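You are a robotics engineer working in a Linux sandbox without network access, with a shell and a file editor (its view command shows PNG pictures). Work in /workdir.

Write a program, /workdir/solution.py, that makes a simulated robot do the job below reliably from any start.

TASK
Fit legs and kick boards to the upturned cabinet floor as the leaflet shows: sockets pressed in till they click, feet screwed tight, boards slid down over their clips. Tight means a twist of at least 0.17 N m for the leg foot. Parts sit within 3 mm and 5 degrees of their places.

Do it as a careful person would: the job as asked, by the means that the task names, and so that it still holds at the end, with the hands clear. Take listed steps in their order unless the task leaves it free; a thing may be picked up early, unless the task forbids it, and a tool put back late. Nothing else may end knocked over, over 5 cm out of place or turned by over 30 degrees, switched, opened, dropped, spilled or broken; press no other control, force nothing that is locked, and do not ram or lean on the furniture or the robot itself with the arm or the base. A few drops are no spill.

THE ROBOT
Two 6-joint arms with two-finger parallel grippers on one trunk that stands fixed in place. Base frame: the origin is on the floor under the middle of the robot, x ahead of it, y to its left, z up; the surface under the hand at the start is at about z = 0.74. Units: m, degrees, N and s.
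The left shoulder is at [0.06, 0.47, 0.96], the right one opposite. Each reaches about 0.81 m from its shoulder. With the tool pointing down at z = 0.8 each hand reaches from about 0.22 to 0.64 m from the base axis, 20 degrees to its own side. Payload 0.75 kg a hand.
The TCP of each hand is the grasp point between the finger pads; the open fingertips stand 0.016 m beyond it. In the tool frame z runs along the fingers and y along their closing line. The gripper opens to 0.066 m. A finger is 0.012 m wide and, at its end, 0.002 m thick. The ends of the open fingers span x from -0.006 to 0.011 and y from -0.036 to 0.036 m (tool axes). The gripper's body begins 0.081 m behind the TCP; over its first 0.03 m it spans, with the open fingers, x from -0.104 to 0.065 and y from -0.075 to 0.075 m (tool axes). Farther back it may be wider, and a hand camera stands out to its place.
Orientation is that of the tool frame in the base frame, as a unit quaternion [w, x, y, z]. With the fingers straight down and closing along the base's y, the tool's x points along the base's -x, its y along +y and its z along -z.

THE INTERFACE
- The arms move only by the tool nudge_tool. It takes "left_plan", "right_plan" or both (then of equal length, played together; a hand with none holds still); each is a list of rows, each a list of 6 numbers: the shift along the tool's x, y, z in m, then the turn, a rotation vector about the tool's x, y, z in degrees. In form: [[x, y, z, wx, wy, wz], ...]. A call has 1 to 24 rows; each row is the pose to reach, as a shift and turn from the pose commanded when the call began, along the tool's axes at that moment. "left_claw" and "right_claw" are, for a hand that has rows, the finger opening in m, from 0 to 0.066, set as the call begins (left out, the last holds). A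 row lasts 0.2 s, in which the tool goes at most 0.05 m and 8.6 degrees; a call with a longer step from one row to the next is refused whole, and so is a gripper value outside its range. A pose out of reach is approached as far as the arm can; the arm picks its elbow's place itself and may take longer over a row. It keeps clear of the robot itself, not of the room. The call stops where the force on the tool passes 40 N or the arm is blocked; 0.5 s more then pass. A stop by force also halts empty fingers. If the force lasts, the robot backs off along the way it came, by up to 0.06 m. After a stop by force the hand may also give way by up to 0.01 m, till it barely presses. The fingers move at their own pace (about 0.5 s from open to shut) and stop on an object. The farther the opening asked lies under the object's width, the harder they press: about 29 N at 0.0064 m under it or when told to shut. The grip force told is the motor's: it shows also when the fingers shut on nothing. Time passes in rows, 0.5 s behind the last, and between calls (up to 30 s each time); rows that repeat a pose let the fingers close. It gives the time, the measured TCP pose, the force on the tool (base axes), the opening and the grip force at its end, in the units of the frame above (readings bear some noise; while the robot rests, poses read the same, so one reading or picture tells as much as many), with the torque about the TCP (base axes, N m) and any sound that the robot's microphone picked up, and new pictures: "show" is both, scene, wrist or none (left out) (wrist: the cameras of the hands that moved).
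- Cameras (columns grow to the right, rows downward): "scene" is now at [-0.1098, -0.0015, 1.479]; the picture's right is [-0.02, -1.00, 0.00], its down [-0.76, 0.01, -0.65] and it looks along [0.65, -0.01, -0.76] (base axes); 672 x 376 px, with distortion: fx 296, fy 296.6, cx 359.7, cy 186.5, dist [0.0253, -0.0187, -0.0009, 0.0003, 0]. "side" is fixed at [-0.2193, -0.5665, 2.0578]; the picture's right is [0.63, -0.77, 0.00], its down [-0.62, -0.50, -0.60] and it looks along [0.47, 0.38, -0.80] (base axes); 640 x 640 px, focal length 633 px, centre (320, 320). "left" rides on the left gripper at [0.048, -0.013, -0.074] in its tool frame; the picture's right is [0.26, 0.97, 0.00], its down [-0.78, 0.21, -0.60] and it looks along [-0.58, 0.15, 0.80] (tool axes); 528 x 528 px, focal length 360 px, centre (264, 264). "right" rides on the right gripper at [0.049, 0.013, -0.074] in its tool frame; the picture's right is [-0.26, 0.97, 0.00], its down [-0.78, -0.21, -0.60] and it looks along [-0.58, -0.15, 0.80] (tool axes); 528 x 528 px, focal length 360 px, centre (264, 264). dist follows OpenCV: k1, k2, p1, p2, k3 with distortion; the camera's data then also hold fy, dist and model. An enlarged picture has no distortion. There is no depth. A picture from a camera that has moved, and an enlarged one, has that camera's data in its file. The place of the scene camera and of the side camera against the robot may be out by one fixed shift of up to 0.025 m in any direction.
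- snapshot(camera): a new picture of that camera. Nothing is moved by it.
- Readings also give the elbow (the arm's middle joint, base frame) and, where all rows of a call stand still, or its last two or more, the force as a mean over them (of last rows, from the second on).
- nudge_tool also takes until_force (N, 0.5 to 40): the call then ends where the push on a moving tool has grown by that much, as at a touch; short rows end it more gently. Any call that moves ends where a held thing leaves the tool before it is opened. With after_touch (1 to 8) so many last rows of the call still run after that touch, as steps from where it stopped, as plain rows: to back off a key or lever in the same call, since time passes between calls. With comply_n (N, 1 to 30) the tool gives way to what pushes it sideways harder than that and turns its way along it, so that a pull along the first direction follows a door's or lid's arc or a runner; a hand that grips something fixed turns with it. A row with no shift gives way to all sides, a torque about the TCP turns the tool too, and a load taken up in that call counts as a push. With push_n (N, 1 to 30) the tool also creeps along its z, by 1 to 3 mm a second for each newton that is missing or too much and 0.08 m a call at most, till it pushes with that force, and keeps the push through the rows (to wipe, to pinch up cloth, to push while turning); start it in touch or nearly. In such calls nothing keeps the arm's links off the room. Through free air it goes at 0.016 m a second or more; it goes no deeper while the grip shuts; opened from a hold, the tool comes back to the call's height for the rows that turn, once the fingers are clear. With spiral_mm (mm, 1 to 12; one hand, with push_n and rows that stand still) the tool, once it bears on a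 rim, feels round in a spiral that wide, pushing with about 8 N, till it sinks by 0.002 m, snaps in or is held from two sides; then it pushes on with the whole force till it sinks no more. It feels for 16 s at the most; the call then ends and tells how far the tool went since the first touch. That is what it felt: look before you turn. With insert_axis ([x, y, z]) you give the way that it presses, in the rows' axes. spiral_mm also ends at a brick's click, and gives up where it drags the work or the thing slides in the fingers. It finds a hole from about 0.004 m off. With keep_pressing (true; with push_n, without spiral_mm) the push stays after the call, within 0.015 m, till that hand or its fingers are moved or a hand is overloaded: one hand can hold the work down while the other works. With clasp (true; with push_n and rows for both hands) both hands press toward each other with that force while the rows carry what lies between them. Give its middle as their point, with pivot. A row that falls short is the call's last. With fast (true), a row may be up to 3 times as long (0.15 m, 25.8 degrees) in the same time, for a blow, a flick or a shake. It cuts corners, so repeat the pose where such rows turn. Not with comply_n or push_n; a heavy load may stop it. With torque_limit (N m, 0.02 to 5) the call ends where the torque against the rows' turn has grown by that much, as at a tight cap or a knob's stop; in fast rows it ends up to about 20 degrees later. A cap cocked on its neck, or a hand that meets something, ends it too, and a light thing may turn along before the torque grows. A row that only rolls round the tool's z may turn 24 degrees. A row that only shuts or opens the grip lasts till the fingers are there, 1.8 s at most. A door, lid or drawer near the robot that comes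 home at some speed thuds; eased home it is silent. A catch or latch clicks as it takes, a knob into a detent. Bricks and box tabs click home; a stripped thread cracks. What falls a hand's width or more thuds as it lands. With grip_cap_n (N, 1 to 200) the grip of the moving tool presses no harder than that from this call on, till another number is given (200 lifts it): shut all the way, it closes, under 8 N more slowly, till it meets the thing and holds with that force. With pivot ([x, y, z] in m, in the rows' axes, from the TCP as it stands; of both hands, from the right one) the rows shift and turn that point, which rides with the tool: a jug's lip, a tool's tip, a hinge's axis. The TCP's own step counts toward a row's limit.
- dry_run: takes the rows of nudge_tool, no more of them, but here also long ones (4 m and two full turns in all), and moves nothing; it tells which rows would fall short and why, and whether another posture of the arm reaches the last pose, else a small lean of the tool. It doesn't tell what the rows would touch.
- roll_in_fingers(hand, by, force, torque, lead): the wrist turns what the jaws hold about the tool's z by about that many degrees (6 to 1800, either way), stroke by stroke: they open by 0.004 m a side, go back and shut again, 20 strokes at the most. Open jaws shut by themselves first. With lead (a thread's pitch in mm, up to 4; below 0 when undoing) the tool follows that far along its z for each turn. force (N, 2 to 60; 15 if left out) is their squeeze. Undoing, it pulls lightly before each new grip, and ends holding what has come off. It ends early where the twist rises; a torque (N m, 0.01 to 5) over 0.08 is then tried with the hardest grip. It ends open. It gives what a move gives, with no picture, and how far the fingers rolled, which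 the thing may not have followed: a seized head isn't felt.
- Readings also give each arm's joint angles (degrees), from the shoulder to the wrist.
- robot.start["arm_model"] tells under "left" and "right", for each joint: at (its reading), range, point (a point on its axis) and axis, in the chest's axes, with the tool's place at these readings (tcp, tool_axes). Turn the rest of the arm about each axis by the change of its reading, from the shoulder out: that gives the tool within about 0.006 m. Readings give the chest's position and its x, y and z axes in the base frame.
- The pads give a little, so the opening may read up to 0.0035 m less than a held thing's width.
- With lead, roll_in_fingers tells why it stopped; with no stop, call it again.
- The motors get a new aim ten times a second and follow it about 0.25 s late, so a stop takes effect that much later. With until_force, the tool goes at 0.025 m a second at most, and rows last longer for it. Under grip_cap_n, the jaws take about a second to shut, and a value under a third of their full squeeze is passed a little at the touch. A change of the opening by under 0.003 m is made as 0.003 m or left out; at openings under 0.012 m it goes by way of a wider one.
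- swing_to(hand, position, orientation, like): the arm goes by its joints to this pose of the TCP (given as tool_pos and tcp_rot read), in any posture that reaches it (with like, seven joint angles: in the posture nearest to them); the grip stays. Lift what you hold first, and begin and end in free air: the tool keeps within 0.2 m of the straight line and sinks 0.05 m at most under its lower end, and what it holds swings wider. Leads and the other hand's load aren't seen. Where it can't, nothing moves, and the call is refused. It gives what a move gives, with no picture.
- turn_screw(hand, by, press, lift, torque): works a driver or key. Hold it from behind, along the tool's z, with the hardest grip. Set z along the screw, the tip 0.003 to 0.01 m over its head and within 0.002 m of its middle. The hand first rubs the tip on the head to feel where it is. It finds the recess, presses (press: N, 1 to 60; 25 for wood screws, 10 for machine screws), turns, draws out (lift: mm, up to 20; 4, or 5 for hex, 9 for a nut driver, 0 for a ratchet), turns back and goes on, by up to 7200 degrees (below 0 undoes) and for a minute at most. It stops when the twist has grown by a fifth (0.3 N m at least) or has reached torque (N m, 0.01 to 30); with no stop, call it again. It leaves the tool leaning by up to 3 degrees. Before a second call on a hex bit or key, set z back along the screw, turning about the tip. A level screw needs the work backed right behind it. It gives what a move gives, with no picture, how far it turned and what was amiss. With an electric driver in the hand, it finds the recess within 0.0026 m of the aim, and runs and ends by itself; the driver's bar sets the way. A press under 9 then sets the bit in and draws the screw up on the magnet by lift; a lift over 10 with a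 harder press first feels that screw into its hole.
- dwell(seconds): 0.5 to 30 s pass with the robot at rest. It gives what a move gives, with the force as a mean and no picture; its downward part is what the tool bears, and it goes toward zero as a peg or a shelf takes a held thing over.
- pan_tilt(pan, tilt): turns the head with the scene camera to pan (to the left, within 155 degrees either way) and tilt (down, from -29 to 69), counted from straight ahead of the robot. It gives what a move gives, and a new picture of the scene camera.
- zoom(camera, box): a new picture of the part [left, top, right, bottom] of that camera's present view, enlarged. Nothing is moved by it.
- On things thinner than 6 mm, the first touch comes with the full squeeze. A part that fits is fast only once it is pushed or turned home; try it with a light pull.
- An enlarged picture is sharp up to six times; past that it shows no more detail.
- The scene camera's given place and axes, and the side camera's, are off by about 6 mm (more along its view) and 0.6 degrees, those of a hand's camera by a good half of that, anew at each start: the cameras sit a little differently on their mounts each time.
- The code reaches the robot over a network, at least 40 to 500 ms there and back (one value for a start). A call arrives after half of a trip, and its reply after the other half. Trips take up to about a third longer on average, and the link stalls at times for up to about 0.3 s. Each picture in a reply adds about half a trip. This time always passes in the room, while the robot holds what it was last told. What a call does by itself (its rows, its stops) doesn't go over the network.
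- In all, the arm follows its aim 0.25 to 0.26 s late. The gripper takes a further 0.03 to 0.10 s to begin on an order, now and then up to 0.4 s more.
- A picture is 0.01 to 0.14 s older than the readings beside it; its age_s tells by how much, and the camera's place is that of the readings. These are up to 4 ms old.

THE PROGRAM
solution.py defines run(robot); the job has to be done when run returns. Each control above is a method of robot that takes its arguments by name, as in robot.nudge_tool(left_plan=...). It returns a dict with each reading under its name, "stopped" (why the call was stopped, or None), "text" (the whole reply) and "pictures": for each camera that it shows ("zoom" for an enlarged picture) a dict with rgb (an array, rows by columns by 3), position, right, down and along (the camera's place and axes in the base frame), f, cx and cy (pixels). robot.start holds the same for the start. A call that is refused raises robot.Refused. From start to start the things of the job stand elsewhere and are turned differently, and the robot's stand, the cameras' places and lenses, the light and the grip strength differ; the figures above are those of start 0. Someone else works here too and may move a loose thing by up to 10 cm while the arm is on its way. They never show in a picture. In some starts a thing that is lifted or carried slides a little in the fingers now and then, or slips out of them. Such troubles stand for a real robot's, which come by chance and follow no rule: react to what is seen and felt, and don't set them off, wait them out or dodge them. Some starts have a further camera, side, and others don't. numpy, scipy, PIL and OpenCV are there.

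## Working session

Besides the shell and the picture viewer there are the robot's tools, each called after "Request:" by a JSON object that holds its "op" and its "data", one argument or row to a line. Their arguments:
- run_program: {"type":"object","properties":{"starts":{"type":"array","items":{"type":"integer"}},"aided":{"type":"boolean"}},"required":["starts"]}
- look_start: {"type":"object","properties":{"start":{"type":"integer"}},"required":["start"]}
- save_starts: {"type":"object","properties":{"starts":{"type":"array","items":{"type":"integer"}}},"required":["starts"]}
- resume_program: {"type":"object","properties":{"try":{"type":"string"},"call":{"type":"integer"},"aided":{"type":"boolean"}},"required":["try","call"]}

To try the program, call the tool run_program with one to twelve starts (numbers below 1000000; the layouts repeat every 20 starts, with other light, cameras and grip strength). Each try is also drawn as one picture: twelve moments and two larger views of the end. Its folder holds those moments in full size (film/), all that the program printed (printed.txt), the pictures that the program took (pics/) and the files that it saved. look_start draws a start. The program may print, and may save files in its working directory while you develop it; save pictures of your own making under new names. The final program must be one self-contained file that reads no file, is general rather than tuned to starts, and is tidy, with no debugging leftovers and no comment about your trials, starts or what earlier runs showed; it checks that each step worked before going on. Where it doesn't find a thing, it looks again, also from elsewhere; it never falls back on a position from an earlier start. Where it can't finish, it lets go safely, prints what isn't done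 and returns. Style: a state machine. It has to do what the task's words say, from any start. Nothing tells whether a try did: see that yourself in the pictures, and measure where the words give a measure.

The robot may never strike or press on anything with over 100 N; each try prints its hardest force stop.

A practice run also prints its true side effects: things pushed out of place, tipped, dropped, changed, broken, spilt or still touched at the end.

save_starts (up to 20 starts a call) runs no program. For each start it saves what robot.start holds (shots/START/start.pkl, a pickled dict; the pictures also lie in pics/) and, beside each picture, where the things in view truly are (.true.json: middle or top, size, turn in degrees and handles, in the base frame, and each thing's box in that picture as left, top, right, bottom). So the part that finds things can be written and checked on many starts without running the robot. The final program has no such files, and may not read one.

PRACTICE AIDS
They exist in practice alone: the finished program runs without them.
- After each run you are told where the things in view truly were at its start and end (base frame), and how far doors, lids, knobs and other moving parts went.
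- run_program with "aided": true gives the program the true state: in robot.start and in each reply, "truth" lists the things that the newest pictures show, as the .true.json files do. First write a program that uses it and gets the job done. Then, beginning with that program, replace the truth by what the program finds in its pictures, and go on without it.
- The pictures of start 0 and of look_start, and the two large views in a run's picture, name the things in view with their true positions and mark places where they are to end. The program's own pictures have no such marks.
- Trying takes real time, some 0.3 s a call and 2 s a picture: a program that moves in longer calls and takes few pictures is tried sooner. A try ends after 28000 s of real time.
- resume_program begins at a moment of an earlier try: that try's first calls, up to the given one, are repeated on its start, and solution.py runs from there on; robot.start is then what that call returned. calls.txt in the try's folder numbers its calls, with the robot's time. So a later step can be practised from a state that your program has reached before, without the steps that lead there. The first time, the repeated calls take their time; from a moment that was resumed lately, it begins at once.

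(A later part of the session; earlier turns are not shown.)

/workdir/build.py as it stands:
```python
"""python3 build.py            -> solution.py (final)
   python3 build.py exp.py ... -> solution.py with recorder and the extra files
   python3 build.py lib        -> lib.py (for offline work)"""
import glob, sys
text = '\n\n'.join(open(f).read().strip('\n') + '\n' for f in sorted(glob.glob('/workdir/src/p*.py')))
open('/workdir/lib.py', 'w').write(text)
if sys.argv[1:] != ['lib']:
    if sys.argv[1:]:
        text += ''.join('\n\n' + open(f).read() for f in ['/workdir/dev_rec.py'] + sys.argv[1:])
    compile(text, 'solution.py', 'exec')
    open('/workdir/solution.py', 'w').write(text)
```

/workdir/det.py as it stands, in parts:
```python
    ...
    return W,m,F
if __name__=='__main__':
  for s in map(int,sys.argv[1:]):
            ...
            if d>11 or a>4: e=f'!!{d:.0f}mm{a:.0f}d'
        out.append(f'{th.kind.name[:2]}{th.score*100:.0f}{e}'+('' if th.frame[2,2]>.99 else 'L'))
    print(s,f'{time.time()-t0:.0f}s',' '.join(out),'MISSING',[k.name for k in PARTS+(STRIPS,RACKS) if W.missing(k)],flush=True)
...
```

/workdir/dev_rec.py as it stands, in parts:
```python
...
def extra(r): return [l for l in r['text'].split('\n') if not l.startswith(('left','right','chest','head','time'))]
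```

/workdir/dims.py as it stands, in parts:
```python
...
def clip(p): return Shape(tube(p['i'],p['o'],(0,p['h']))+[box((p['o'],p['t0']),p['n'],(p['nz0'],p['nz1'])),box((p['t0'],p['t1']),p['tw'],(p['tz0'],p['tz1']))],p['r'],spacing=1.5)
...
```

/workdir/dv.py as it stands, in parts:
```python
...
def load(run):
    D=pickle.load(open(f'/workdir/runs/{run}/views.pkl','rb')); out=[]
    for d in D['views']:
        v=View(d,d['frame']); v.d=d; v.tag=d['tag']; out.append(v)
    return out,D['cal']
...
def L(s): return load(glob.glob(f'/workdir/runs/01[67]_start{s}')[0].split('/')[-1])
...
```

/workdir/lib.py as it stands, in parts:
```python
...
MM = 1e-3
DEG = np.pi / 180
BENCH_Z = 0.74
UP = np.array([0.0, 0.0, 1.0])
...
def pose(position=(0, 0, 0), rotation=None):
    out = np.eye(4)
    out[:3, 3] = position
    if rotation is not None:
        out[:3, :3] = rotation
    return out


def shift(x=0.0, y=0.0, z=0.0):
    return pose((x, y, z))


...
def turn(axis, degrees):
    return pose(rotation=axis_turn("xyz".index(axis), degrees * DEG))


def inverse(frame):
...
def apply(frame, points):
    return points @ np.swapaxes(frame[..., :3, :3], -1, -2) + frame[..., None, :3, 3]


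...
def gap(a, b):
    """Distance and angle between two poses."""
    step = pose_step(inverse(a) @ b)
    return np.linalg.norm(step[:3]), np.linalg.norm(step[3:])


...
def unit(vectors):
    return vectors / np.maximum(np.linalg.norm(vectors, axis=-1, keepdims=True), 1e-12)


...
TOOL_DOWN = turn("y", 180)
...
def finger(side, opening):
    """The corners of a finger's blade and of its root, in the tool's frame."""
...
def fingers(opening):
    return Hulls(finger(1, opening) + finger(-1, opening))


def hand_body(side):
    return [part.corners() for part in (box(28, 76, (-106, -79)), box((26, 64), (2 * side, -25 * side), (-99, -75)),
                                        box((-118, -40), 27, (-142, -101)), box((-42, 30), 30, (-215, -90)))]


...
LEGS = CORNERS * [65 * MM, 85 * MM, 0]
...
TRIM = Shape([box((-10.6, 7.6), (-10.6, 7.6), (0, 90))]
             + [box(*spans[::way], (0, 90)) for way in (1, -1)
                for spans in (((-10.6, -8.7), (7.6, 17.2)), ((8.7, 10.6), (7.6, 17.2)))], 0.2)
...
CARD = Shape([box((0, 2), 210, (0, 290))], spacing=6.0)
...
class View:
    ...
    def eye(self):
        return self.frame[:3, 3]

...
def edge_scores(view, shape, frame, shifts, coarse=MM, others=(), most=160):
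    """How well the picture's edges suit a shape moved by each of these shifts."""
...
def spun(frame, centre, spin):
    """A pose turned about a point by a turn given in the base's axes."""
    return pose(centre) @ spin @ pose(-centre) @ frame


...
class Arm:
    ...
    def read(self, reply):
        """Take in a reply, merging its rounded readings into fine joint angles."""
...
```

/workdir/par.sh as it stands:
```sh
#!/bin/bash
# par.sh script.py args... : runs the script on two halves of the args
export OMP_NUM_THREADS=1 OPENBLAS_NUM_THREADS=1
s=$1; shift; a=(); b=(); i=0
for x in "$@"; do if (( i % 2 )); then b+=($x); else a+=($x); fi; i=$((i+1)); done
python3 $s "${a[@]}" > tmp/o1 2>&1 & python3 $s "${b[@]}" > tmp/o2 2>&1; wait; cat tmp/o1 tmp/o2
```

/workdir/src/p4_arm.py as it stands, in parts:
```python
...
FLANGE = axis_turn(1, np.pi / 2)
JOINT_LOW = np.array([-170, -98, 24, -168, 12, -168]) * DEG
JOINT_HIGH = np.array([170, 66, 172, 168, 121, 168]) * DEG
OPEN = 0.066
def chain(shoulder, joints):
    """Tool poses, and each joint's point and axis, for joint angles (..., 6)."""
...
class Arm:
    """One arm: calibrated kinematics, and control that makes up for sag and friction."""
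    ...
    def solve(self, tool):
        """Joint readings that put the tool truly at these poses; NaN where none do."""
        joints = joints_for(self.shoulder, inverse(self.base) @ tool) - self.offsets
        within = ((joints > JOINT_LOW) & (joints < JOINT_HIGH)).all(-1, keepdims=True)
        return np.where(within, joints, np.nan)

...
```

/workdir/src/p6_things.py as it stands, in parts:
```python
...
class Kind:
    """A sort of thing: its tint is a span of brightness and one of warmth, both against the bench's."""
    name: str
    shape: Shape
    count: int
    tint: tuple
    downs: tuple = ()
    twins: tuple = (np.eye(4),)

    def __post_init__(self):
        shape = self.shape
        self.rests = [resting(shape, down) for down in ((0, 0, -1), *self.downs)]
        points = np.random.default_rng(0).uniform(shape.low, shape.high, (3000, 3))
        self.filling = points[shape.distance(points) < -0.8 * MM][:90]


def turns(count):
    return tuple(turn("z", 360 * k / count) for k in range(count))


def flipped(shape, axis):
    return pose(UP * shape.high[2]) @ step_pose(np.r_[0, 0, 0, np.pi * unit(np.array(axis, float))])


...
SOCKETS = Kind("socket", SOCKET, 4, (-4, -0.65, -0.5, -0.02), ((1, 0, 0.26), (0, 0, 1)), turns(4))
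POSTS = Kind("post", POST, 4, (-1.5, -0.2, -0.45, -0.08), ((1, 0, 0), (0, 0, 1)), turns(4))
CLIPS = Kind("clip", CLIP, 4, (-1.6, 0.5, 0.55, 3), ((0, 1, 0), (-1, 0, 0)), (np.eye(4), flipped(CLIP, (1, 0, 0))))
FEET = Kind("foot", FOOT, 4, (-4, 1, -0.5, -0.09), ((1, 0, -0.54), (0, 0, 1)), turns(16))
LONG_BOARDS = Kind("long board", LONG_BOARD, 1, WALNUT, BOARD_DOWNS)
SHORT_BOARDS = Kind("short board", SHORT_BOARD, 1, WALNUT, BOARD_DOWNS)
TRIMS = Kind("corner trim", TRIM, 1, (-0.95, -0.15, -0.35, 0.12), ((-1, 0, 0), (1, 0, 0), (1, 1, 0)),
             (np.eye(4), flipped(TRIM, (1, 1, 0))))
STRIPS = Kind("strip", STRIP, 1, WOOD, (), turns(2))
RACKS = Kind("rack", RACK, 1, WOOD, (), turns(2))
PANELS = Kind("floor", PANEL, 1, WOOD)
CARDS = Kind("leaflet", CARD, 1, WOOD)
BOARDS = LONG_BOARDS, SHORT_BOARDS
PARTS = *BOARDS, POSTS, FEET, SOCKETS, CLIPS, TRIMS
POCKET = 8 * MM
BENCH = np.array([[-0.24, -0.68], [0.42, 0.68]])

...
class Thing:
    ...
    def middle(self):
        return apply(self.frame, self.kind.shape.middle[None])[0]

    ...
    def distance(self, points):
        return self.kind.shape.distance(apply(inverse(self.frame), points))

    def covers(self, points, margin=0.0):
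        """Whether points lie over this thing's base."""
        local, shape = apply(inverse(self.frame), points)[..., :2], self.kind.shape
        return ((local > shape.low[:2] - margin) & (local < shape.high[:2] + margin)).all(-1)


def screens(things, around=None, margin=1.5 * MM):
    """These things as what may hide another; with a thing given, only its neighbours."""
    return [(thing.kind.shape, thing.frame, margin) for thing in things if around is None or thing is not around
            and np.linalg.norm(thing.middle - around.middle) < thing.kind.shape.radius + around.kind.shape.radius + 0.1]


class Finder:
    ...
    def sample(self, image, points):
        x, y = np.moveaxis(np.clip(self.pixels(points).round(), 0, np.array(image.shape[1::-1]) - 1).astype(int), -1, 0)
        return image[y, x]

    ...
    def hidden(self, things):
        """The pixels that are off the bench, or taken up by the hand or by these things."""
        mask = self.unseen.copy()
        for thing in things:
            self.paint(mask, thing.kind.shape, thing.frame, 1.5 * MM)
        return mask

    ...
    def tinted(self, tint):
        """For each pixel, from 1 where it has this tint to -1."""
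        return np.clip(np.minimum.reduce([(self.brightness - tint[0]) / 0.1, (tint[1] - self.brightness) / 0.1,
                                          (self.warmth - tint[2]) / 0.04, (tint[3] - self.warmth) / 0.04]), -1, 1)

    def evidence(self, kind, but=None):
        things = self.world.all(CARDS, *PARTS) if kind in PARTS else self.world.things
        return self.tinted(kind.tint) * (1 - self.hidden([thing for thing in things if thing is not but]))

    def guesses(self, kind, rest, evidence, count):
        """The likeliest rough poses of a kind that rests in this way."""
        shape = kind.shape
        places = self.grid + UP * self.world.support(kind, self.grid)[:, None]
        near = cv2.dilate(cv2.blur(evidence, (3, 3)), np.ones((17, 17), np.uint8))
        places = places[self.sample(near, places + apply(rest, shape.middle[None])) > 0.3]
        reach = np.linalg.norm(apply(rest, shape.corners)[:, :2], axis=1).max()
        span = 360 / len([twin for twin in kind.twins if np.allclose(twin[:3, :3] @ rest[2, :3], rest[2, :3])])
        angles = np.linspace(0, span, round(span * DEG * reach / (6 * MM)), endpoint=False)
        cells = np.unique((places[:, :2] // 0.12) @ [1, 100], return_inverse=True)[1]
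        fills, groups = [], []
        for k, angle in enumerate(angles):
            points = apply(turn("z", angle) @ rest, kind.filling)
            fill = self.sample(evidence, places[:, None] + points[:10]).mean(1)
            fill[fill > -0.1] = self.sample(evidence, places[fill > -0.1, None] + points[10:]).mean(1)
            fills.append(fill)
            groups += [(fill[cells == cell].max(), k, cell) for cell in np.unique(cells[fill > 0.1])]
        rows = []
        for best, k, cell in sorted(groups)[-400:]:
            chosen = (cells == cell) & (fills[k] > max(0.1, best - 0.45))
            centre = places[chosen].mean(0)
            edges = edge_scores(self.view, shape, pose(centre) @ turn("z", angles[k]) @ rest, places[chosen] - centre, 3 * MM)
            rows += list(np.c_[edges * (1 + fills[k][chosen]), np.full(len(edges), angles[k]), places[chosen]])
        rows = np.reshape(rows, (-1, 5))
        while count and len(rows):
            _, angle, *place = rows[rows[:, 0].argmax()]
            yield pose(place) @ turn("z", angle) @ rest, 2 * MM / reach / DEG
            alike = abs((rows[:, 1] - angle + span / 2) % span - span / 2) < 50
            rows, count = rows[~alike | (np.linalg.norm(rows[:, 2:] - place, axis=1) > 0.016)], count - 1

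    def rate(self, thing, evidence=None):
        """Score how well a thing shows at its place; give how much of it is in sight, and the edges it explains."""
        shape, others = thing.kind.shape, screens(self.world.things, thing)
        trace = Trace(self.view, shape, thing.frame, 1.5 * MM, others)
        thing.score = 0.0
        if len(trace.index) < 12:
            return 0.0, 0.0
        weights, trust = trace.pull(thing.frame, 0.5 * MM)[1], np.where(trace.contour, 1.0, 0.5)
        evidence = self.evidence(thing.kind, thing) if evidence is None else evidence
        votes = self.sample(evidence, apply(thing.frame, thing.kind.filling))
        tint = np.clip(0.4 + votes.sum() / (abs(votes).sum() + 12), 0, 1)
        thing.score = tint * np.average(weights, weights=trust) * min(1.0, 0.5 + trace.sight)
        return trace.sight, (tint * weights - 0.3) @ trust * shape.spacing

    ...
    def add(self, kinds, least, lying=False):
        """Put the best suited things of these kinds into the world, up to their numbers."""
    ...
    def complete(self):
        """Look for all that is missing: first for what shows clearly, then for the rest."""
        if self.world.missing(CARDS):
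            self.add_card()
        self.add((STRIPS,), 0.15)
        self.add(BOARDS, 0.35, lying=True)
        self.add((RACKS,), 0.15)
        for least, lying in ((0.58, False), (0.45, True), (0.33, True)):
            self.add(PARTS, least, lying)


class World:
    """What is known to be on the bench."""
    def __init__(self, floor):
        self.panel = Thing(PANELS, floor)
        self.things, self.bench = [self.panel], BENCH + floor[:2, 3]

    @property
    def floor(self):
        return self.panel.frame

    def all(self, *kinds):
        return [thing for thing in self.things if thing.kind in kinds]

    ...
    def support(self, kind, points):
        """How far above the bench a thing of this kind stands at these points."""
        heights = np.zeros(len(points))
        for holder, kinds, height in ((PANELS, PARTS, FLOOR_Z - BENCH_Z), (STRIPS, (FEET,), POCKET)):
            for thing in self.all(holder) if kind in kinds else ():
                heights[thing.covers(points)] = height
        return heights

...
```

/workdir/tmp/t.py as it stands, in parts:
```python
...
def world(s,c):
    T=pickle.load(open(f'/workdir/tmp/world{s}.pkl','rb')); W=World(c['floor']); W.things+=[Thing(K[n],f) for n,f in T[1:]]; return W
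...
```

View /workdir/tmp/a.png

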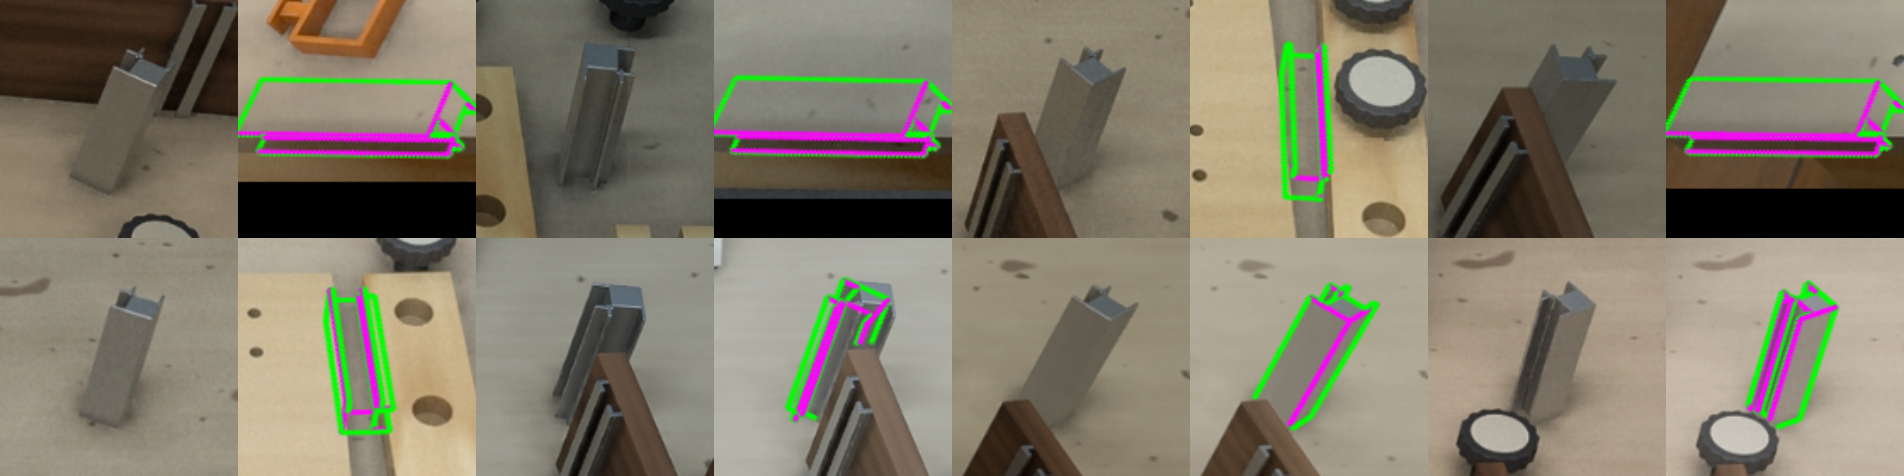

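```bash
cd /workdir; python3 - <<'E'
p='/workdir/src/p6_things.py'; s=open(p).read()
s=s.replace('''        self.filling = points[shape.distance(points) < -0.8 * MM][:90]
''','''        self.filling = points[shape.distance(points) < -0.8 * MM][:90]

    def marks(self, frame):
        """Points of a thing in this pose that show its tint; bright metal shows it on top only."""
        points = apply(frame, self.filling)
        if self.metal and abs(frame[2, 2]) > 0.9:
            points[:, 2] = apply(frame, self.shape.corners)[:, 2].max()
        return points
''').replace("    twins: tuple = (np.eye(4),)\n","    twins: tuple = (np.eye(4),)\n    metal: bool = False\n")
s=s.replace("(-0.95, -0.15, -0.35, 0.12)","(-0.8, 0.3, -0.45, -0.11)").replace("(np.eye(4), flipped(TRIM, (1, 1, 0))))","(np.eye(4), flipped(TRIM, (1, 1, 0))), metal=True)")
s=s.replace("places + apply(rest, shape.middle[None])) > 0.3]","places + UP * kind.marks(rest)[:, 2].mean()) > 0.3]")
s=s.replace('''points = apply(turn("z", angle) @ rest, kind.filling)''','''points = kind.marks(turn("z", angle) @ rest)''')
s=s.replace("votes = self.sample(evidence, apply(thing.frame, thing.kind.filling))","votes = self.sample(evidence, thing.kind.marks(thing.frame))")
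s=s.replace('''            edges = edge_scores(self.view, shape, pose(centre) @ turn("z", angles[k]) @ rest, places[chosen] - centre, 3 * MM)
''','''            guess = Thing(kind, pose(centre) @ turn("z", angles[k]) @ rest)
            others = screens(self.world.all(*PARTS), guess)
            edges = edge_scores(self.view, shape, guess.frame, places[chosen] - centre, 3 * MM, others)
''').replace("sorted(groups)[-400:]","sorted(groups)[-200:]")
s=s.replace("[[-0.24, -0.68], [0.42, 0.68]]","[[-0.232, -0.67], [0.42, 0.67]]")
open(p,'w').write(s)
p='/workdir/det.py'; s=open(p).read()
s=s.replace("        out.append(f'{th.kind.name[:2]}{th.score*100:.0f}{e}'+('' if th.frame[2,2]>.99 else 'L'))","        if e or th.score<.58 or th.frame[2,2]<.99: out.append(f'{th.kind.name[:2]}{th.score*100:.0f}{e}'+('' if th.frame[2,2]>.99 else 'L'))")
s=s.replace("if __name__","KINDS={k.name:k for k in PARTS+(STRIPS,RACKS,PANELS,CARDS)}\ndef world(s,c):\n    T=pickle.load(open(f'/workdir/tmp/world{s}.pkl','rb')); W=World(c['floor']); W.things+=[Thing(KINDS[n],f) for n,f in T[1:]]; return W\nif __name__")
open(p,'w').write(s)
E
python3 build.py lib; ./par.sh det.py $(seq 0 19)
```

```text
0 31s sh54 MISSING ['corner trim']
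2 23s st56 lo54 sh52!!12mm0d MISSING ['rack']
4 17s st55 co45!!4mm5d MISSING []
6 24s st54 MISSING []
8 24s st36 po73!!4mm4d MISSING []
10 18s sh55 MISSING ['strip']
12 26s st46 sh55 MISSING ['corner trim']
14 26s st54 sh63!!4mm90dL lo51 fo65L MISSING ['rack']
16 15s sh54 MISSING []
18 29s st54 sh63!!13mm1d lo65!!14mm1d co63!!14mm0d cl55 MISSING []
1 16s st31 sh55 ra56 MISSING []
3 29s st35 sh69!!16mm1d cl65!!11mm1d cl65!!12mm2d cl60!!11mm0d co61!!17mm0d MISSING ['rack']
5 26s st54 sh55 co49 MISSING []
7 23s st50 lo57 sh56 ra55 MISSING []
9 23s st57 lo57 co56 MISSING []
11 22s st53 lo57 sh53 ra15 MISSING []
13 29s st49 ra21 MISSING []
15 30s st50 co59!!1mm87d MISSING []
17 23s st56 lo57 sh57 ra54 co64!!8mm4d MISSING []
19 24s st54 MISSING ['corner trim', 'rack']
```

```bash
cd /workdir; python3 - <<'E'
p='/workdir/src/p6_things.py'; s=open(p).read()
a=s.index("    def evidence(self"); b=s.index("    def guesses(")
s=s[:a]+'''    def evidence(self, kind, but=None):
        """The kind's tint; where a known thing shows, nothing counts against it, nor for it if they look alike."""
        things = self.world.all(CARDS, *PARTS) if kind in PARTS else self.world.things
        things = [thing for thing in things if thing is not but]
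        alike = [thing for thing in things if max(thing.kind.tint[2], kind.tint[2]) < min(thing.kind.tint[3], kind.tint[3])]
        tint = self.tinted(kind.tint)
        return np.where(self.hidden(things), 0.7 * np.maximum(tint, 0) * (1 - self.hidden(alike)), tint)

'''+s[b:]
s=s.replace('''        reach = np.linalg.norm(apply(rest''','''        for card in self.world.all(CARDS):
            local = apply(inverse(card.frame), places)
            places = places[(local[:, 0] < -5 * MM) | (abs(local[:, 1]) > CARD.high[1])]
        reach = np.linalg.norm(apply(rest''')
s=s.replace("self.add((STRIPS,), 0.15)","self.add((STRIPS,), 0.06)")
s=s.replace('''            self.add(PARTS, least, lying)
''','''            self.add(PARTS, least, lying)
        self.add((STRIPS, RACKS), 0.15)
''')
open(p,'w').write(s)
E
python3 build.py lib; ./par.sh det.py 0 12 19 10 2 14 3 6
```

```text
0 34s sh54 co53 MISSING []
19 26s st54 co54 MISSING ['rack']
2 24s st56 lo54 sh52!!12mm0d MISSING ['rack']
3 30s st35 sh69!!16mm1d cl65!!11mm1d cl65!!12mm2d cl60!!11mm0d co61!!17mm0d MISSING ['rack']
12 28s st46 sh55 co52 MISSING []
10 19s st14 sh55 MISSING []
14 27s st54 sh63!!4mm90dL lo51 fo65L MISSING ['rack']
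6 24s st54 MISSING []
```

```bash
cd /workdir
cat > src/p7_plan.py <<'E'
# ---------------------------------------------------------------- planning

PAD = np.array([2.5, 0.0, 8.0]) * MM
HOVER = 0.05
NEVER = 1e3
REGRIP = 4.0
X, Y = np.eye(3)[:2]

# Where a kind can be pinched: point and width in millimetres, closing line, and extra cost.
# Only the pinches that cost less than 1 are good enough for fitting.
PINCHES = {
    SOCKETS: [((0, 0, 29), 41.2, Y, 0), ((11, 0, 32), 41.2, Y, 1.2), ((-11, 0, 32), 41.2, Y, 1.2), ((0, 0, 13.5), 54, Y, 2)],
    POSTS: [((0, 0, 58), 30, Y, 0), ((0, 0, 70), 30, Y, 0.5), ((0, 0, 40), 30, Y, 1), ((0, 0, 18), 30, Y, 1.2),
            ((6, 0, 73), 30, Y, 1.5), ((-6, 0, 73), 30, Y, 1.5)],
    CLIPS: [((0, 0, 10.5), 38, Y, 0), ((8, 0, 10.5), 54, X, 0.7), ((11, 0, 9), 38, Y, 1.2), ((-11, 0, 9), 38, Y, 1.2)],
    FEET: [((0, 0, 32), 48.2, Y, 0), ((0, 0, 12), 20, Y, 2)],
    TRIMS: [((3.3, 9.6, 85), 27.8, X, 0), ((9.6, 3.3, 85), 27.8, Y, 0), ((3.3, 9.6, 60), 27.8, X, 1), ((9.6, 3.3, 60), 27.8, Y, 1)],
    **{kind: [((0, -8, 70), 16, Y, 0), ((0, -8, 78), 16, Y, 0.4), ((-25, -8, 72), 16, Y, 1.5), ((25, -8, 72), 16, Y, 1.5),
              ((0, -8, 20), 16, Y, 2)] for kind in BOARDS}}


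@dataclass(eq=False)
class Seat:
    """A part's place in the floor's frame, how deep it goes in, and how far short of home it is let go."""
    kind: Kind
    frame: np.ndarray
    depth: float
    short: float = 0.0


def on_leg(kind, leg, bottom, depth, angle=0):
    return Seat(kind, pose(LEGS[leg] + bottom * MM * UP) @ turn("z", angle), depth * MM)


STEPS = (
    [on_leg(SOCKETS, leg, -11, 11) for leg in (3, 2, 0, 1)],
    [on_leg(POSTS, leg, 5, 24) for leg in (3, 2, 0, 1)],
    [on_leg(CLIPS, leg, 29, 56, 180) for leg in (0, 1)],
    [on_leg(CLIPS, 2, 29, 56, -90), on_leg(CLIPS, 1, 43, 42, -90)],
    [on_leg(FEET, leg, 59, 26) for leg in (3, 2, 0, 1)],
    [Seat(LONG_BOARDS, shift(-100.8 * MM, 15 * MM) @ turn("z", -90), 43 * MM)],
    [Seat(SHORT_BOARDS, shift(7.5 * MM, -120.8 * MM), 57 * MM)],
    [Seat(TRIMS, shift(-108.8 * MM, -128.8 * MM), 90 * MM, 16 * MM)])


def skin(corners, spacing):
    """Points spread over a convex solid's surface."""
    shares = np.random.default_rng(0).dirichlet([0.4] * 3, 300)
    points = np.concatenate([corners, *(shares @ corners[face] for face in ConvexHull(corners).simplices)])
    return points[np.unique(points // spacing, axis=0, return_index=True)[1]]


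@functools.cache
def hand_skin(sign):
    """Points on a shut hand, and the way each moves as it opens."""
    parts = [(skin(corners, spacing * MM), side) for side in (-1, 1) for corners, spacing in zip(finger(side, 0), (6, 15))]
    parts += [(skin(corners, 19 * MM), 0) for corners in hand_body(sign)]
    return np.concatenate([points for points, _ in parts]), np.concatenate([np.full(len(points), side) for points, side in parts])


def hand_points(sign, tools, openings):
    points, sides = hand_skin(sign)
    points = points + np.multiply.outer(np.multiply.outer(np.broadcast_to(openings, len(tools)), sides / 2), Y)
    return apply(tools, points)


def tilt_of(tools):
    return np.arccos(np.clip(-tools[..., 2, 2], -1, 1)) / DEG


def raised(tools, heights):
    out = np.array(tools)
    out[..., 2, 3] += heights
    return out


def backed(tools, distance):
    """Tool poses drawn back, half upward and half along the fingers."""
    out = np.array(tools)
    out[..., :3, 3] += distance * unit(UP - tools[..., :3, 2])
    return out


@functools.cache
def grips_of(kind):
    """The tool's poses in a part's frame, with the width and the cost of each grip."""
    both_ways = not any(np.allclose(twin, turn("z", 180)) for twin in kind.twins)
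    rows = [(pose(np.array(point) * MM) @ turn("z", 90 * line[0] + flip) @ turn("y", angle) @ TOOL_DOWN @ pose(-PAD), width * MM, cost)
            for point, width, line, cost in PINCHES[kind] for flip in (0, 180)[:1 + both_ways]
            for angle in np.r_[-70:71:5, 80:281:10]]
    tools, widths, costs = map(np.array, zip(*rows))
    gaps = kind.shape.distance(hand_points(1, tools, widths + 2 * MM)) - np.where(hand_skin(1)[1], 0, 5 * MM)
    free = gaps.min(1) > 0
    return tools[free], widths[free], costs[free]


def opening_for(width):
    return np.minimum(width + 14 * MM, OPEN)


def strain(arm, tools):
    """How awkward these tool poses are for an arm."""
    joints = arm.solve(tools) / DEG
    near_limits = np.stack([(joints[..., 1] - 58) / 7, (40 - joints[..., 2]) / 13, (24 - joints[..., 4]) / 10,
                            (joints[..., 4] - 108) / 10, (abs(joints[..., 3]) - 100) / 50, (abs(joints[..., 5]) - 145) / 20])
    cost = (np.maximum(near_limits, 0) ** 2).sum(0) + (tilt_of(tools) / 45) ** 2 + (joints[..., 5] / 250) ** 2
    return np.nan_to_num(cost, nan=NEVER)


def clearance(world, points, ignore=(), mates=(), most=20 * MM):
    """For each set of points (sets, points, 3), its least distance from the bench and the things on it."""
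    gaps = np.minimum(points[..., 2].min(1) - BENCH_Z + 5 * MM, most)
    things = [(thing, thing.corners) for thing in world.things if thing not in ignore]
    for tall in (False, True):
        group = [(thing, corners) for thing, corners in things if (thing.kind is CARDS) == tall]
        owners, which = np.nonzero(points[..., 2] < max([corners[:, 2].max() for _, corners in group], default=0) + most)
        low = points[owners, which]
        for thing, corners in group:
            near = np.flatnonzero(abs(low[:, 1] - thing.middle[1]) < np.ptp(corners[:, 1]) / 2 + 2 * most)
            near = near[((low[near] > corners.min(0) - most) & (low[near] < corners.max(0) + most)).all(1)]
            np.minimum.at(gaps, owners[near], thing.distance(low[near]) + 6 * MM * (thing in mates))
    return gaps


def arm_clearance(world, arm, tools, openings, ignore=(), mates=(), most=20 * MM):
    """The same for a hand and its forearm."""
    gaps = []
    for k in range(0, len(tools), 1000):
        some = tools[k:k + 1000]
        links = chain(arm.shoulder, np.nan_to_num(arm.solve(some)))[1]
        forearm = links[:, 3:4] + (links[:, 2:3] - links[:, 3:4]) * np.linspace(0, 0.7, 12)[:, None] - 0.04 * UP
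        hand = hand_points(arm.sign, some, np.broadcast_to(openings, len(tools))[k:k + 1000])
        hand[:, hand_skin(arm.sign)[1] == 0, 2] -= 5 * MM
        gaps.append(clearance(world, np.concatenate([hand, forearm], 1), ignore, mates, most))
    return np.concatenate(gaps or [[]])


def reach_costs(world, arm, stations, openings, ignore=(), mates=()):
    """The cost of working at the first of these tool poses and passing through the others."""
    costs = strain(arm, stations[0])
    openings = np.broadcast_to(openings, costs.shape)
    for tools in stations[1:]:
        fine = costs < NEVER
        costs[fine] = np.maximum(costs[fine], strain(arm, tools[fine]))
    gaps = np.full(len(costs), 20 * MM)
    for tools in stations:
        fine = (costs < NEVER) & (gaps > 2 * MM)
        gaps[fine] = np.minimum(gaps[fine], arm_clearance(world, arm, tools[fine], openings[fine], ignore, mates))
    return np.where(gaps > 2 * MM, costs + (np.maximum(11 * MM - gaps, 0) / (4.5 * MM)) ** 2, NEVER)


@dataclass
class Pick:
    cost: float
    thing: Thing
    arm: Arm
    grip: np.ndarray
    width: float
    opening: float


class Routes:
    """The cheapest ways to bring parts of one kind to a seat, if need be by setting them down in between."""

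    def __init__(self, world, arms, seat):
        self.world, self.arms, self.seat, self.kind = world, arms, seat, seat.kind
        self.grips, self.widths, self.extra = grips_of(self.kind)
        self.twins = np.array(self.kind.twins)
        self.spots, self.onward = np.zeros((0, 4, 4)), np.zeros(0)
        exact = self.extra < 1
        self.values = np.full((len(arms), len(self.grips)), NEVER)
        for values, arm in zip(self.values, arms):
            values[exact] = self.fitting_costs(arm, self.grips[exact], self.widths[exact]).min(0)

    def fitting_costs(self, arm, grips, widths):
        """For each twin of the seat and each grip, the cost of fitting the part."""
        home = self.world.floor @ self.seat.frame
        tools = (home @ self.twins[:, None] @ grips).reshape(-1, 4, 4)
        low = raised(tools, self.seat.short)
        mates = [thing for thing in self.world.things if thing.seat is not None and thing.distance(
            apply(home, self.kind.shape.points)).min() < 6 * MM] + [self.world.panel]
        stations = [low, raised(tools, self.seat.depth + 0.015), raised(low, 0.015), raised(low, 0.035)]
        costs = reach_costs(self.world, arm, stations, np.tile(widths + 8 * MM, len(self.twins)), self.world.held, mates)
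        return np.where(tilt_of(tools) < 68, 1.5 * costs, NEVER).reshape(len(self.twins), -1)

    def table_costs(self, arm, frames, grips, openings, ignore, thorough=True):
        """For parts that rest in these poses, the cost of each twin of each grip."""
        tools = frames[:, None, None] @ self.twins[:, None] @ grips
        costs, steep = np.full(tools.shape[:3], NEVER), tilt_of(tools) < 76
        tools = tools[steep]
        stations = [tools] + [backed(tools, 0.3 * HOVER), backed(tools, HOVER), raised(tools, 0.03)] * thorough
        costs[steep] = reach_costs(self.world, arm, stations, np.broadcast_to(openings, steep.shape)[steep], ignore, [self.world.panel])
        return costs

    def free_spots(self, rests, ignore, count=36):
        """Poses in which a part can be set down with room around it."""
        world, shape = self.world, self.kind.shape
        ticks = [np.arange(low + 0.03, high - 0.03, 0.012) for low, high in world.bench.T]
        places = np.stack(np.meshgrid(*ticks, [BENCH_Z]), -1).reshape(-1, 3)
        places = places[world.panel.covers(places, -0.028) | ~world.panel.covers(places, 0.03)]
        places += UP * world.support(self.kind, places)[:, None]
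        room = clearance(world, places[:, None] + np.outer([0.01, 0.03], UP), (*ignore, world.panel), most=0.07)
        room = np.minimum.reduce([thing.distance(places + 0.01 * UP) for thing in world.things[1:] if thing not in ignore])
        merit = np.minimum(room, 0.08) - 0.2 * np.linalg.norm(places[:, :2] - (0.32, 0), axis=1)
        merit[(room < 0.032) | (places[:, 0] > 0.62)] = -np.inf
        spots = []
        while count and merit.max() > -np.inf:
            place, count = places[merit.argmax()], count - 1
            merit[np.linalg.norm(places - place, axis=1) < 0.05] = -np.inf
            spots += [pose(place) @ turn("z", angle) @ rest for rest in rests
                      for angle in np.arange(0, self.kind.span(rest) - 8, 15)]
        spots = np.reshape(spots, (-1, 4, 4))
        points = apply(spots, shape.points[::max(1, len(shape.points) // 150)])
        on_panel = world.panel.covers(points)
        sound = ((points[..., :2] > world.bench[0]) & (points[..., :2] < world.bench[1])).all((1, 2))
        sound &= on_panel.all(1) | ~world.panel.covers(points, 8 * MM).any(1)
        points[..., 2] += 0.015
        return spots[sound & (clearance(world, points, (*ignore, world.panel)) > 0.014)]

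    def add_detours(self, rests, ignore):
        """Work out, backward from the seat, what it costs to go on from each free spot."""
        self.spots = self.free_spots(rests, ignore)
        usual = np.flatnonzero((self.extra < 1) | (len(rests) > 1))
        costs = np.array([self.table_costs(arm, self.spots, self.grips[usual], opening_for(self.widths[usual]), ignore, False).min(1)
                          for arm in self.arms]) + self.extra[usual]
        for _ in range(3):
            self.onward = REGRIP + (0.5 * costs + self.values[:, None, usual]).min((0, 2))
            self.values[:, usual] = np.minimum(self.values[:, usual], (0.5 * costs + self.onward[:, None]).min(1, initial=NEVER))

    def set_down(self, arm, grip, width, ignore):
        """The cost of going on by way of a free spot, and the part's pose there."""
        order = np.argsort(self.onward)
        order = order[self.onward[order] < NEVER / 3]
        costs = self.table_costs(arm, self.spots[order], grip[None], min(width + 10 * MM, OPEN), ignore)[..., 0]
        costs = 0.5 * costs + self.onward[order, None]
        if not costs.size or costs.min() > NEVER / 3:
            return NEVER, None
        spot, twin = np.unravel_index(costs.argmin(), costs.shape)
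        return costs.min(), self.spots[order[spot]] @ self.twins[twin]

    def picks(self, thing, skew=0, ignore=()):
        """The ways to take a thing up; a skewed grip lets the part turn in the closing fingers."""
        frame = spun(thing.frame, thing.middle, turn("z", skew))
        widths = self.widths * (1 + 0.7 * abs(np.sin(skew * DEG)))
        for values, arm in zip(self.values, self.arms):
            for openings, tight in ((opening_for(widths), 0), (np.minimum(widths + 8 * MM, OPEN), 1)):
                costs = self.table_costs(arm, frame[None], self.grips, openings, (thing, *ignore))[0]
                for k in np.flatnonzero((costs.min(0) < NEVER) & (openings - widths > 6 * MM)):
                    grip = inverse(thing.frame) @ frame @ self.twins[costs[:, k].argmin()] @ self.grips[k]
                    cost = costs[:, k].min() + self.extra[k] + tight + (skew / 13) ** 2
                    yield Pick(cost, thing, arm, grip, self.widths[k], openings[k]), k, NEVER if skew else values[k]

    def best_pick(self, things, shunned=lambda pick: 0):
        """The first move of the cheapest way for any of these things; None if there is none."""
        direct = [(pick.cost + shunned(pick) + value, pick) for thing in things for pick, _, value in self.picks(thing)]
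        best = min(direct, key=lambda one: one[0], default=(NEVER, None))
        if best[0] > REGRIP + 3:
            upright = [thing for thing in things if self.kind.upright(thing.frame)]
            self.add_detours(self.kind.rests[:1] if upright else self.kind.rests, things if len(things) == 1 else ())
            for skews in ((0,), (-12, 12, -22, 22, -32, 32)):
                picks = [(pick.cost + shunned(pick), pick, k) for thing in upright or things
                         for skew in skews if best[0] > 2 * REGRIP + 3 for pick, k, _ in self.picks(thing, skew)] if skews[0] else [
                    (pick.cost + shunned(pick), pick, k) for thing in upright or things for pick, k, _ in self.picks(thing)]
                for cost, pick, k in sorted(picks, key=lambda one: one[0])[:60]:
                    if cost + self.onward.min(initial=NEVER) < best[0]:
                        cost += self.set_down(pick.arm, self.grips[k], pick.width, (pick.thing,))[0]
                        best = min(best, (cost, pick), key=lambda one: one[0])
        if best[0] < NEVER / 3:
            best[1].cost = best[0]
            return best[1]
        return None
E
python3 - <<'E'
p='/workdir/src/p6_things.py'; s=open(p).read()
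s=s.replace('''    def marks(self, frame):''','''    def span(self, rest):
        """The turn in degrees after which a part that rests in this way looks the same again."""
        return 360 / len([twin for twin in self.twins if np.allclose(twin[:3, :3] @ rest[2, :3], rest[2, :3])])

    def upright(self, frame):
        return any((frame @ twin)[2, 2] > 0.95 for twin in self.twins)

    def marks(self, frame):''')
s=s.replace("        span = 360 / len([twin for twin in kind.twins if np.allclose(twin[:3, :3] @ rest[2, :3], rest[2, :3])])\n","        span = kind.span(rest)\n")
s=s.replace("        self.things, self.bench = [self.panel], BENCH + floor[:2, 3]\n","        self.things, self.held, self.bench = [self.panel], [], BENCH + floor[:2, 3]\n")
open(p,'w').write(s)
p='/workdir/src/p4_arm.py'; s=open(p).read()
s=s.replace("[-170, -98, 24, -168, 12, -168]","[-170, -98, 19, -170, 7, -170]").replace("[170, 66, 172, 168, 121, 168]","[170, 69.3, 172, 170, 123, 170]")
open(p,'w').write(s)
p='/workdir/src/p7_plan.py'; s=open(p).read()
s=s.replace("        room = clearance(world, places[:, None] + np.outer([0.01, 0.03], UP), (*ignore, world.panel), most=0.07)\n","")
open(p,'w').write(s)
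E
cat > plan.py <<'E'
from det import *
class Fake:
    start=pickle.load(open('/workdir/shots/0/start.pkl','rb'))
def arms_of(c):
    out=[]
    for d in c['arms']:
        a=Arm(Fake,d['side']); a.__dict__.update(d); out.append(a)
    return out
def job(s):
    V,c=L(s); W=world(s,c); arms=arms_of(c); t0=time.time(); out=[]; n=0
    for step in STEPS:
        for seat in step:
            note=''
            for tries in range(4):
                R=Routes(W,arms,seat); loose=[t for t in W.all(seat.kind) if t.seat is None]
                p=R.best_pick(loose)
                if p is None: note+=' FAIL'+('(seat)' if R.values.min()>=NEVER else str([tuple((t.middle[:2]*1e3).astype(int).tolist()) for t in loose])); th=loose[0]; break
                th=p.thing; grips=R.twins[:,None]@R.grips; g=grips.reshape(-1,4,4); g=g[np.abs(g-p.grip).sum((1,2)).argmin()]; skew=gap(g,p.grip)[1]/DEG
                if skew>1: g=min((turn_@p.grip for turn_ in [inverse(th.frame)@spun(th.frame,th.middle,turn('z',k)) for k in(-12,12,-22,22,-32,32)]),key=lambda x:np.abs(grips.reshape(-1,4,4)-x).sum((1,2)).min())
                W.held=[th]; k=np.abs(grips-g).sum((2,3)).min(0).argmin(); fit=R.fitting_costs(p.arm,g[None],np.array([p.width])).min() if R.extra[k]<1 and skew<1 else NEVER
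                cost,spot=R.set_down(p.arm,g,p.width,(th,)); W.held=[]; n+=1
                tl=tilt_of(th.frame@p.grip)
                if fit<=cost:
                    if note or p.cost>5: note+=f' {p.arm.side[0]}{tl:.0f}>{fit:.0f}'
                    break
                note+=f' {p.arm.side[0]}{tl:.0f}{"s" if skew>1 else ""}c{p.cost:.0f}'; th.frame=spot
            th.frame=W.floor@seat.frame; th.seat=seat
            if note: out.append(f'{seat.kind.name[:2]}{step.index(seat)}:{note}')
    print(s,f'{time.time()-t0:.0f}s n={n}',' |'.join(out),flush=True)
if __name__=='__main__':
    for s in map(int,sys.argv[1:]): job(s)
E
python3 build.py lib; timeout 560 ./par.sh plan.py 0 3 7 17
```

```text
0 68s n=23 so1: l0c5 r30>1 |so3: l45c10 FAIL(seat) |cl0: l10c6 r25>1 |cl1: l45c10 r15>0 |lo0: r40sc12 l0>0
7 58s n=22 so1: l0c4 r15>0 |po1: l0c4 r15>0 |po3: l60sc11 r0>0 |cl0: l15c5 r20>1 |fo3: FAIL[(646, 54)]
3 100s n=27 so0: r50>6 |so1: l0c4 r15>0 |so2: l0c4 r10>0 |so3: l25c5 r5>0 |po2: l55>5 |po3: l50c7 r0>0 |cl0: l15c6 r15>0 |cl1: l25c6 r10>0 |cl0: l40c7 r15>0 |cl1: l50sc11 r5>0
17 69s n=24 so0: l45>5 |so1: l0c4 r0>0 |so3: l45c8 r0>0 |po1: r55>2 |po3: l0c4 r0>0 |cl0: l30c6 r5>1 |cl1: l0c5 r5>0
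```

```bash
cd /workdir
cat runs/015_start0/o.txt | cut -c1-130; grep -n "heard\|sank" -m3 runs/014_start0/o.txt | cut -c1-600
```

```text
[1] posture [-43.36  29.85  71.81   0.    78.34 -43.36] up10 [ 0.   -0.41 -1.26 -0.    1.67 -0.  ]
[11] vert
[11]   x [ 0.6   0.36  1.66  0.62 -0.37  0.33 -0.44  0.48 -0.06]
[11]   y [ 0.5   1.   -0.05  0.98  1.03 -0.13  0.89  0.11  0.38]
[11]   rz [-0.17 -0.23 -0.22  0.16  0.19  0.28  0.23  0.19  0.19] z rms 0.63 tilt 0.21
[21] slow
[21]   x [ 0.72 -0.1  -0.04 -0.25  0.31  0.51  0.05 -0.05  0.8 ]
[21]   y [-0.28  0.19  0.22  0.51 -0.29  0.19  0.46 -0.16 -0.73]
[21]   rz [-0.03 -0.04 -0.04 -0.03 -0.03 -0.04 -0.04 -0.04 -0.03] z rms 0.73 tilt 0.12
[31] all
[31]   x [-0.31  0.07 -0.69 -0.3   0.37  1.1  -0.2   0.28  0.01]
[31]   y [ 0.13 -0.9   0.12 -1.29  0.89  0.02 -0.13  0.53  0.  ]
[31]   rz [ 0.06  0.1   0.1   0.09 -0.11 -0.13 -0.13 -0.05  0.28] z rms 0.61 tilt 0.13
[41] allslow
[41]   x [-0.46  0.01 -0.65  0.49  0.68 -0.68 -0.21 -0.45  0.41]
[41]   y [ 0.59 -0.16  0.21 -0.18 -1.5   1.53 -0.69 -0.02 -0.49]
[41]   rz [-0.13 -0.05 -0.06 -0.24  0.22 -0.25  0.31 -0.12 -0.12] z rms 1.73 tilt 0.17
[41] posture [-40.2   42.02  56.28  23.66  58.46 -48.53] up10 [ 0.   -0.35 -1.29 -0.39  1.5   0.76]
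[51] vert
[51]   x [ 0.27 -0.3  -0.66  0.05 -0.64 -0.56  0.92 -0.12 -0.67]
[51]   y [-0.9  -1.74  0.13 -1.15 -2.26 -0.74 -0.96 -0.49  0.97]
[51]   rz [-0.16 -0.24 -0.14  0.03 -0.59  0.03  0.11 -0.21  0.46] z rms 1.33 tilt 0.09
[61] slow
[61]   x [ 0.22  0.59  0.73 -1.21  0.19  0.52  0.17 -0.51 -0.09]
[61]   y [-0.4  -0.38 -0.16  0.08  0.1  -0.99  0.82  0.04 -0.23]
[61]   rz [-0.11 -0.02 -0.01  0.01 -0.27 -0.2   0.52 -0.2  -0.14] z rms 0.52 tilt 0.16
[71] all
[71]   x [-0.87 -1.43 -0.16 -0.26 -0.62  0.88 -0.36 -0.69 -0.17]
[71]   y [-1.2  -1.67 -1.08 -0.57  0.19 -1.03  1.5   0.45 -1.65]
[71]   rz [-0.17 -0.43 -0.33  0.06  0.07  0.09 -0.3   0.16 -0.08] z rms 0.58 tilt 0.16
[81] allslow
[81]   x [-0.85 -0.82 -0.59 -0.07  0.16  0.34  0.27 -0.5  -0.48]
[81]   y [-1.07 -1.71 -0.78 -0.42 -0.6   0.87  0.44 -0.33 -0.9 ]
[81]   rz [-0.05 -0.44 -0.39  0.03 -0.1   0.05  0.07  0.12 -0.15] z rms 0.82 tilt 0.12
[81] posture [-49.14  44.02  51.28 -19.94  64.2   46.34] up10 [ 0.   -0.23 -1.49  0.27  1.62 -0.64]
[91] vert
[91]   x [ 1.8   1.9   2.45  0.39  0.23 -1.37 -0.49  0.06 -0.86]
[91]   y [ 2.07  1.46  1.07 -0.44 -0.14  0.53  0.1  -0.5   0.45]
[91]   rz [ 0.26  0.1   0.35 -0.09  0.04 -0.22 -0.05  0.15  0.2 ] z rms 1.59 tilt 0.13
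[101] slow
[101]   x [-0.89 -0.26 -0.25 -1.08 -1.1   0.16 -0.19  0.69 -0.05]
[101]   y [-0.8  -0.81 -0.78 -0.82  0.67 -0.39 -0.2   0.18  0.05]
[101]   rz [-0.33 -0.07  0.1  -0.32  0.02  0.   -0.2   0.36 -0.15] z rms 1.04 tilt 0.07
[111] all
[111]   x [-0.46 -0.07 -0.24  0.49 -0.04  0.98 -3.2   1.83  1.17]
[111]   y [ 0.01 -0.33 -0.47 -0.84  0.72  0.71 -0.78 -0.78  0.28]
[111]   rz [-0.25 -0.15 -0.25  0.14 -0.05  0.13 -0.02  0.13  0.13] z rms 1.32 tilt 0.21
[121] allslow
[121]   x [-0.29 -1.8  -1.13 -0.22  0.18 -0.25  1.28 -0.8  -0.76]
[121]   y [-1.41 -0.63 -0.92 -0.45  0.6  -0.16  0.23 -1.05  1.16]
[121]   rz [ 0.04 -0.07  0.04 -0.07 -0.21  0.06  0.09 -0.06  0.08] z rms 0.81 tilt 0.25
31:[129] spiral [ 2.81  0.01 -0.77 -0.55  0.56 -0.2 ] [-0.2 -0.1  0.9] 165.7 stopped in row 3 (left hand): it sank and bears again, or is held from two sides; the commanded pose is now the measured one ['the left tool went since the first touch: [-0.0009, -0.001, -0.011]', 'heard: snap', 'stopped in row 3 (left hand): it sank and bears again, or is held from two sides; the commanded pose is now the measured one']
```

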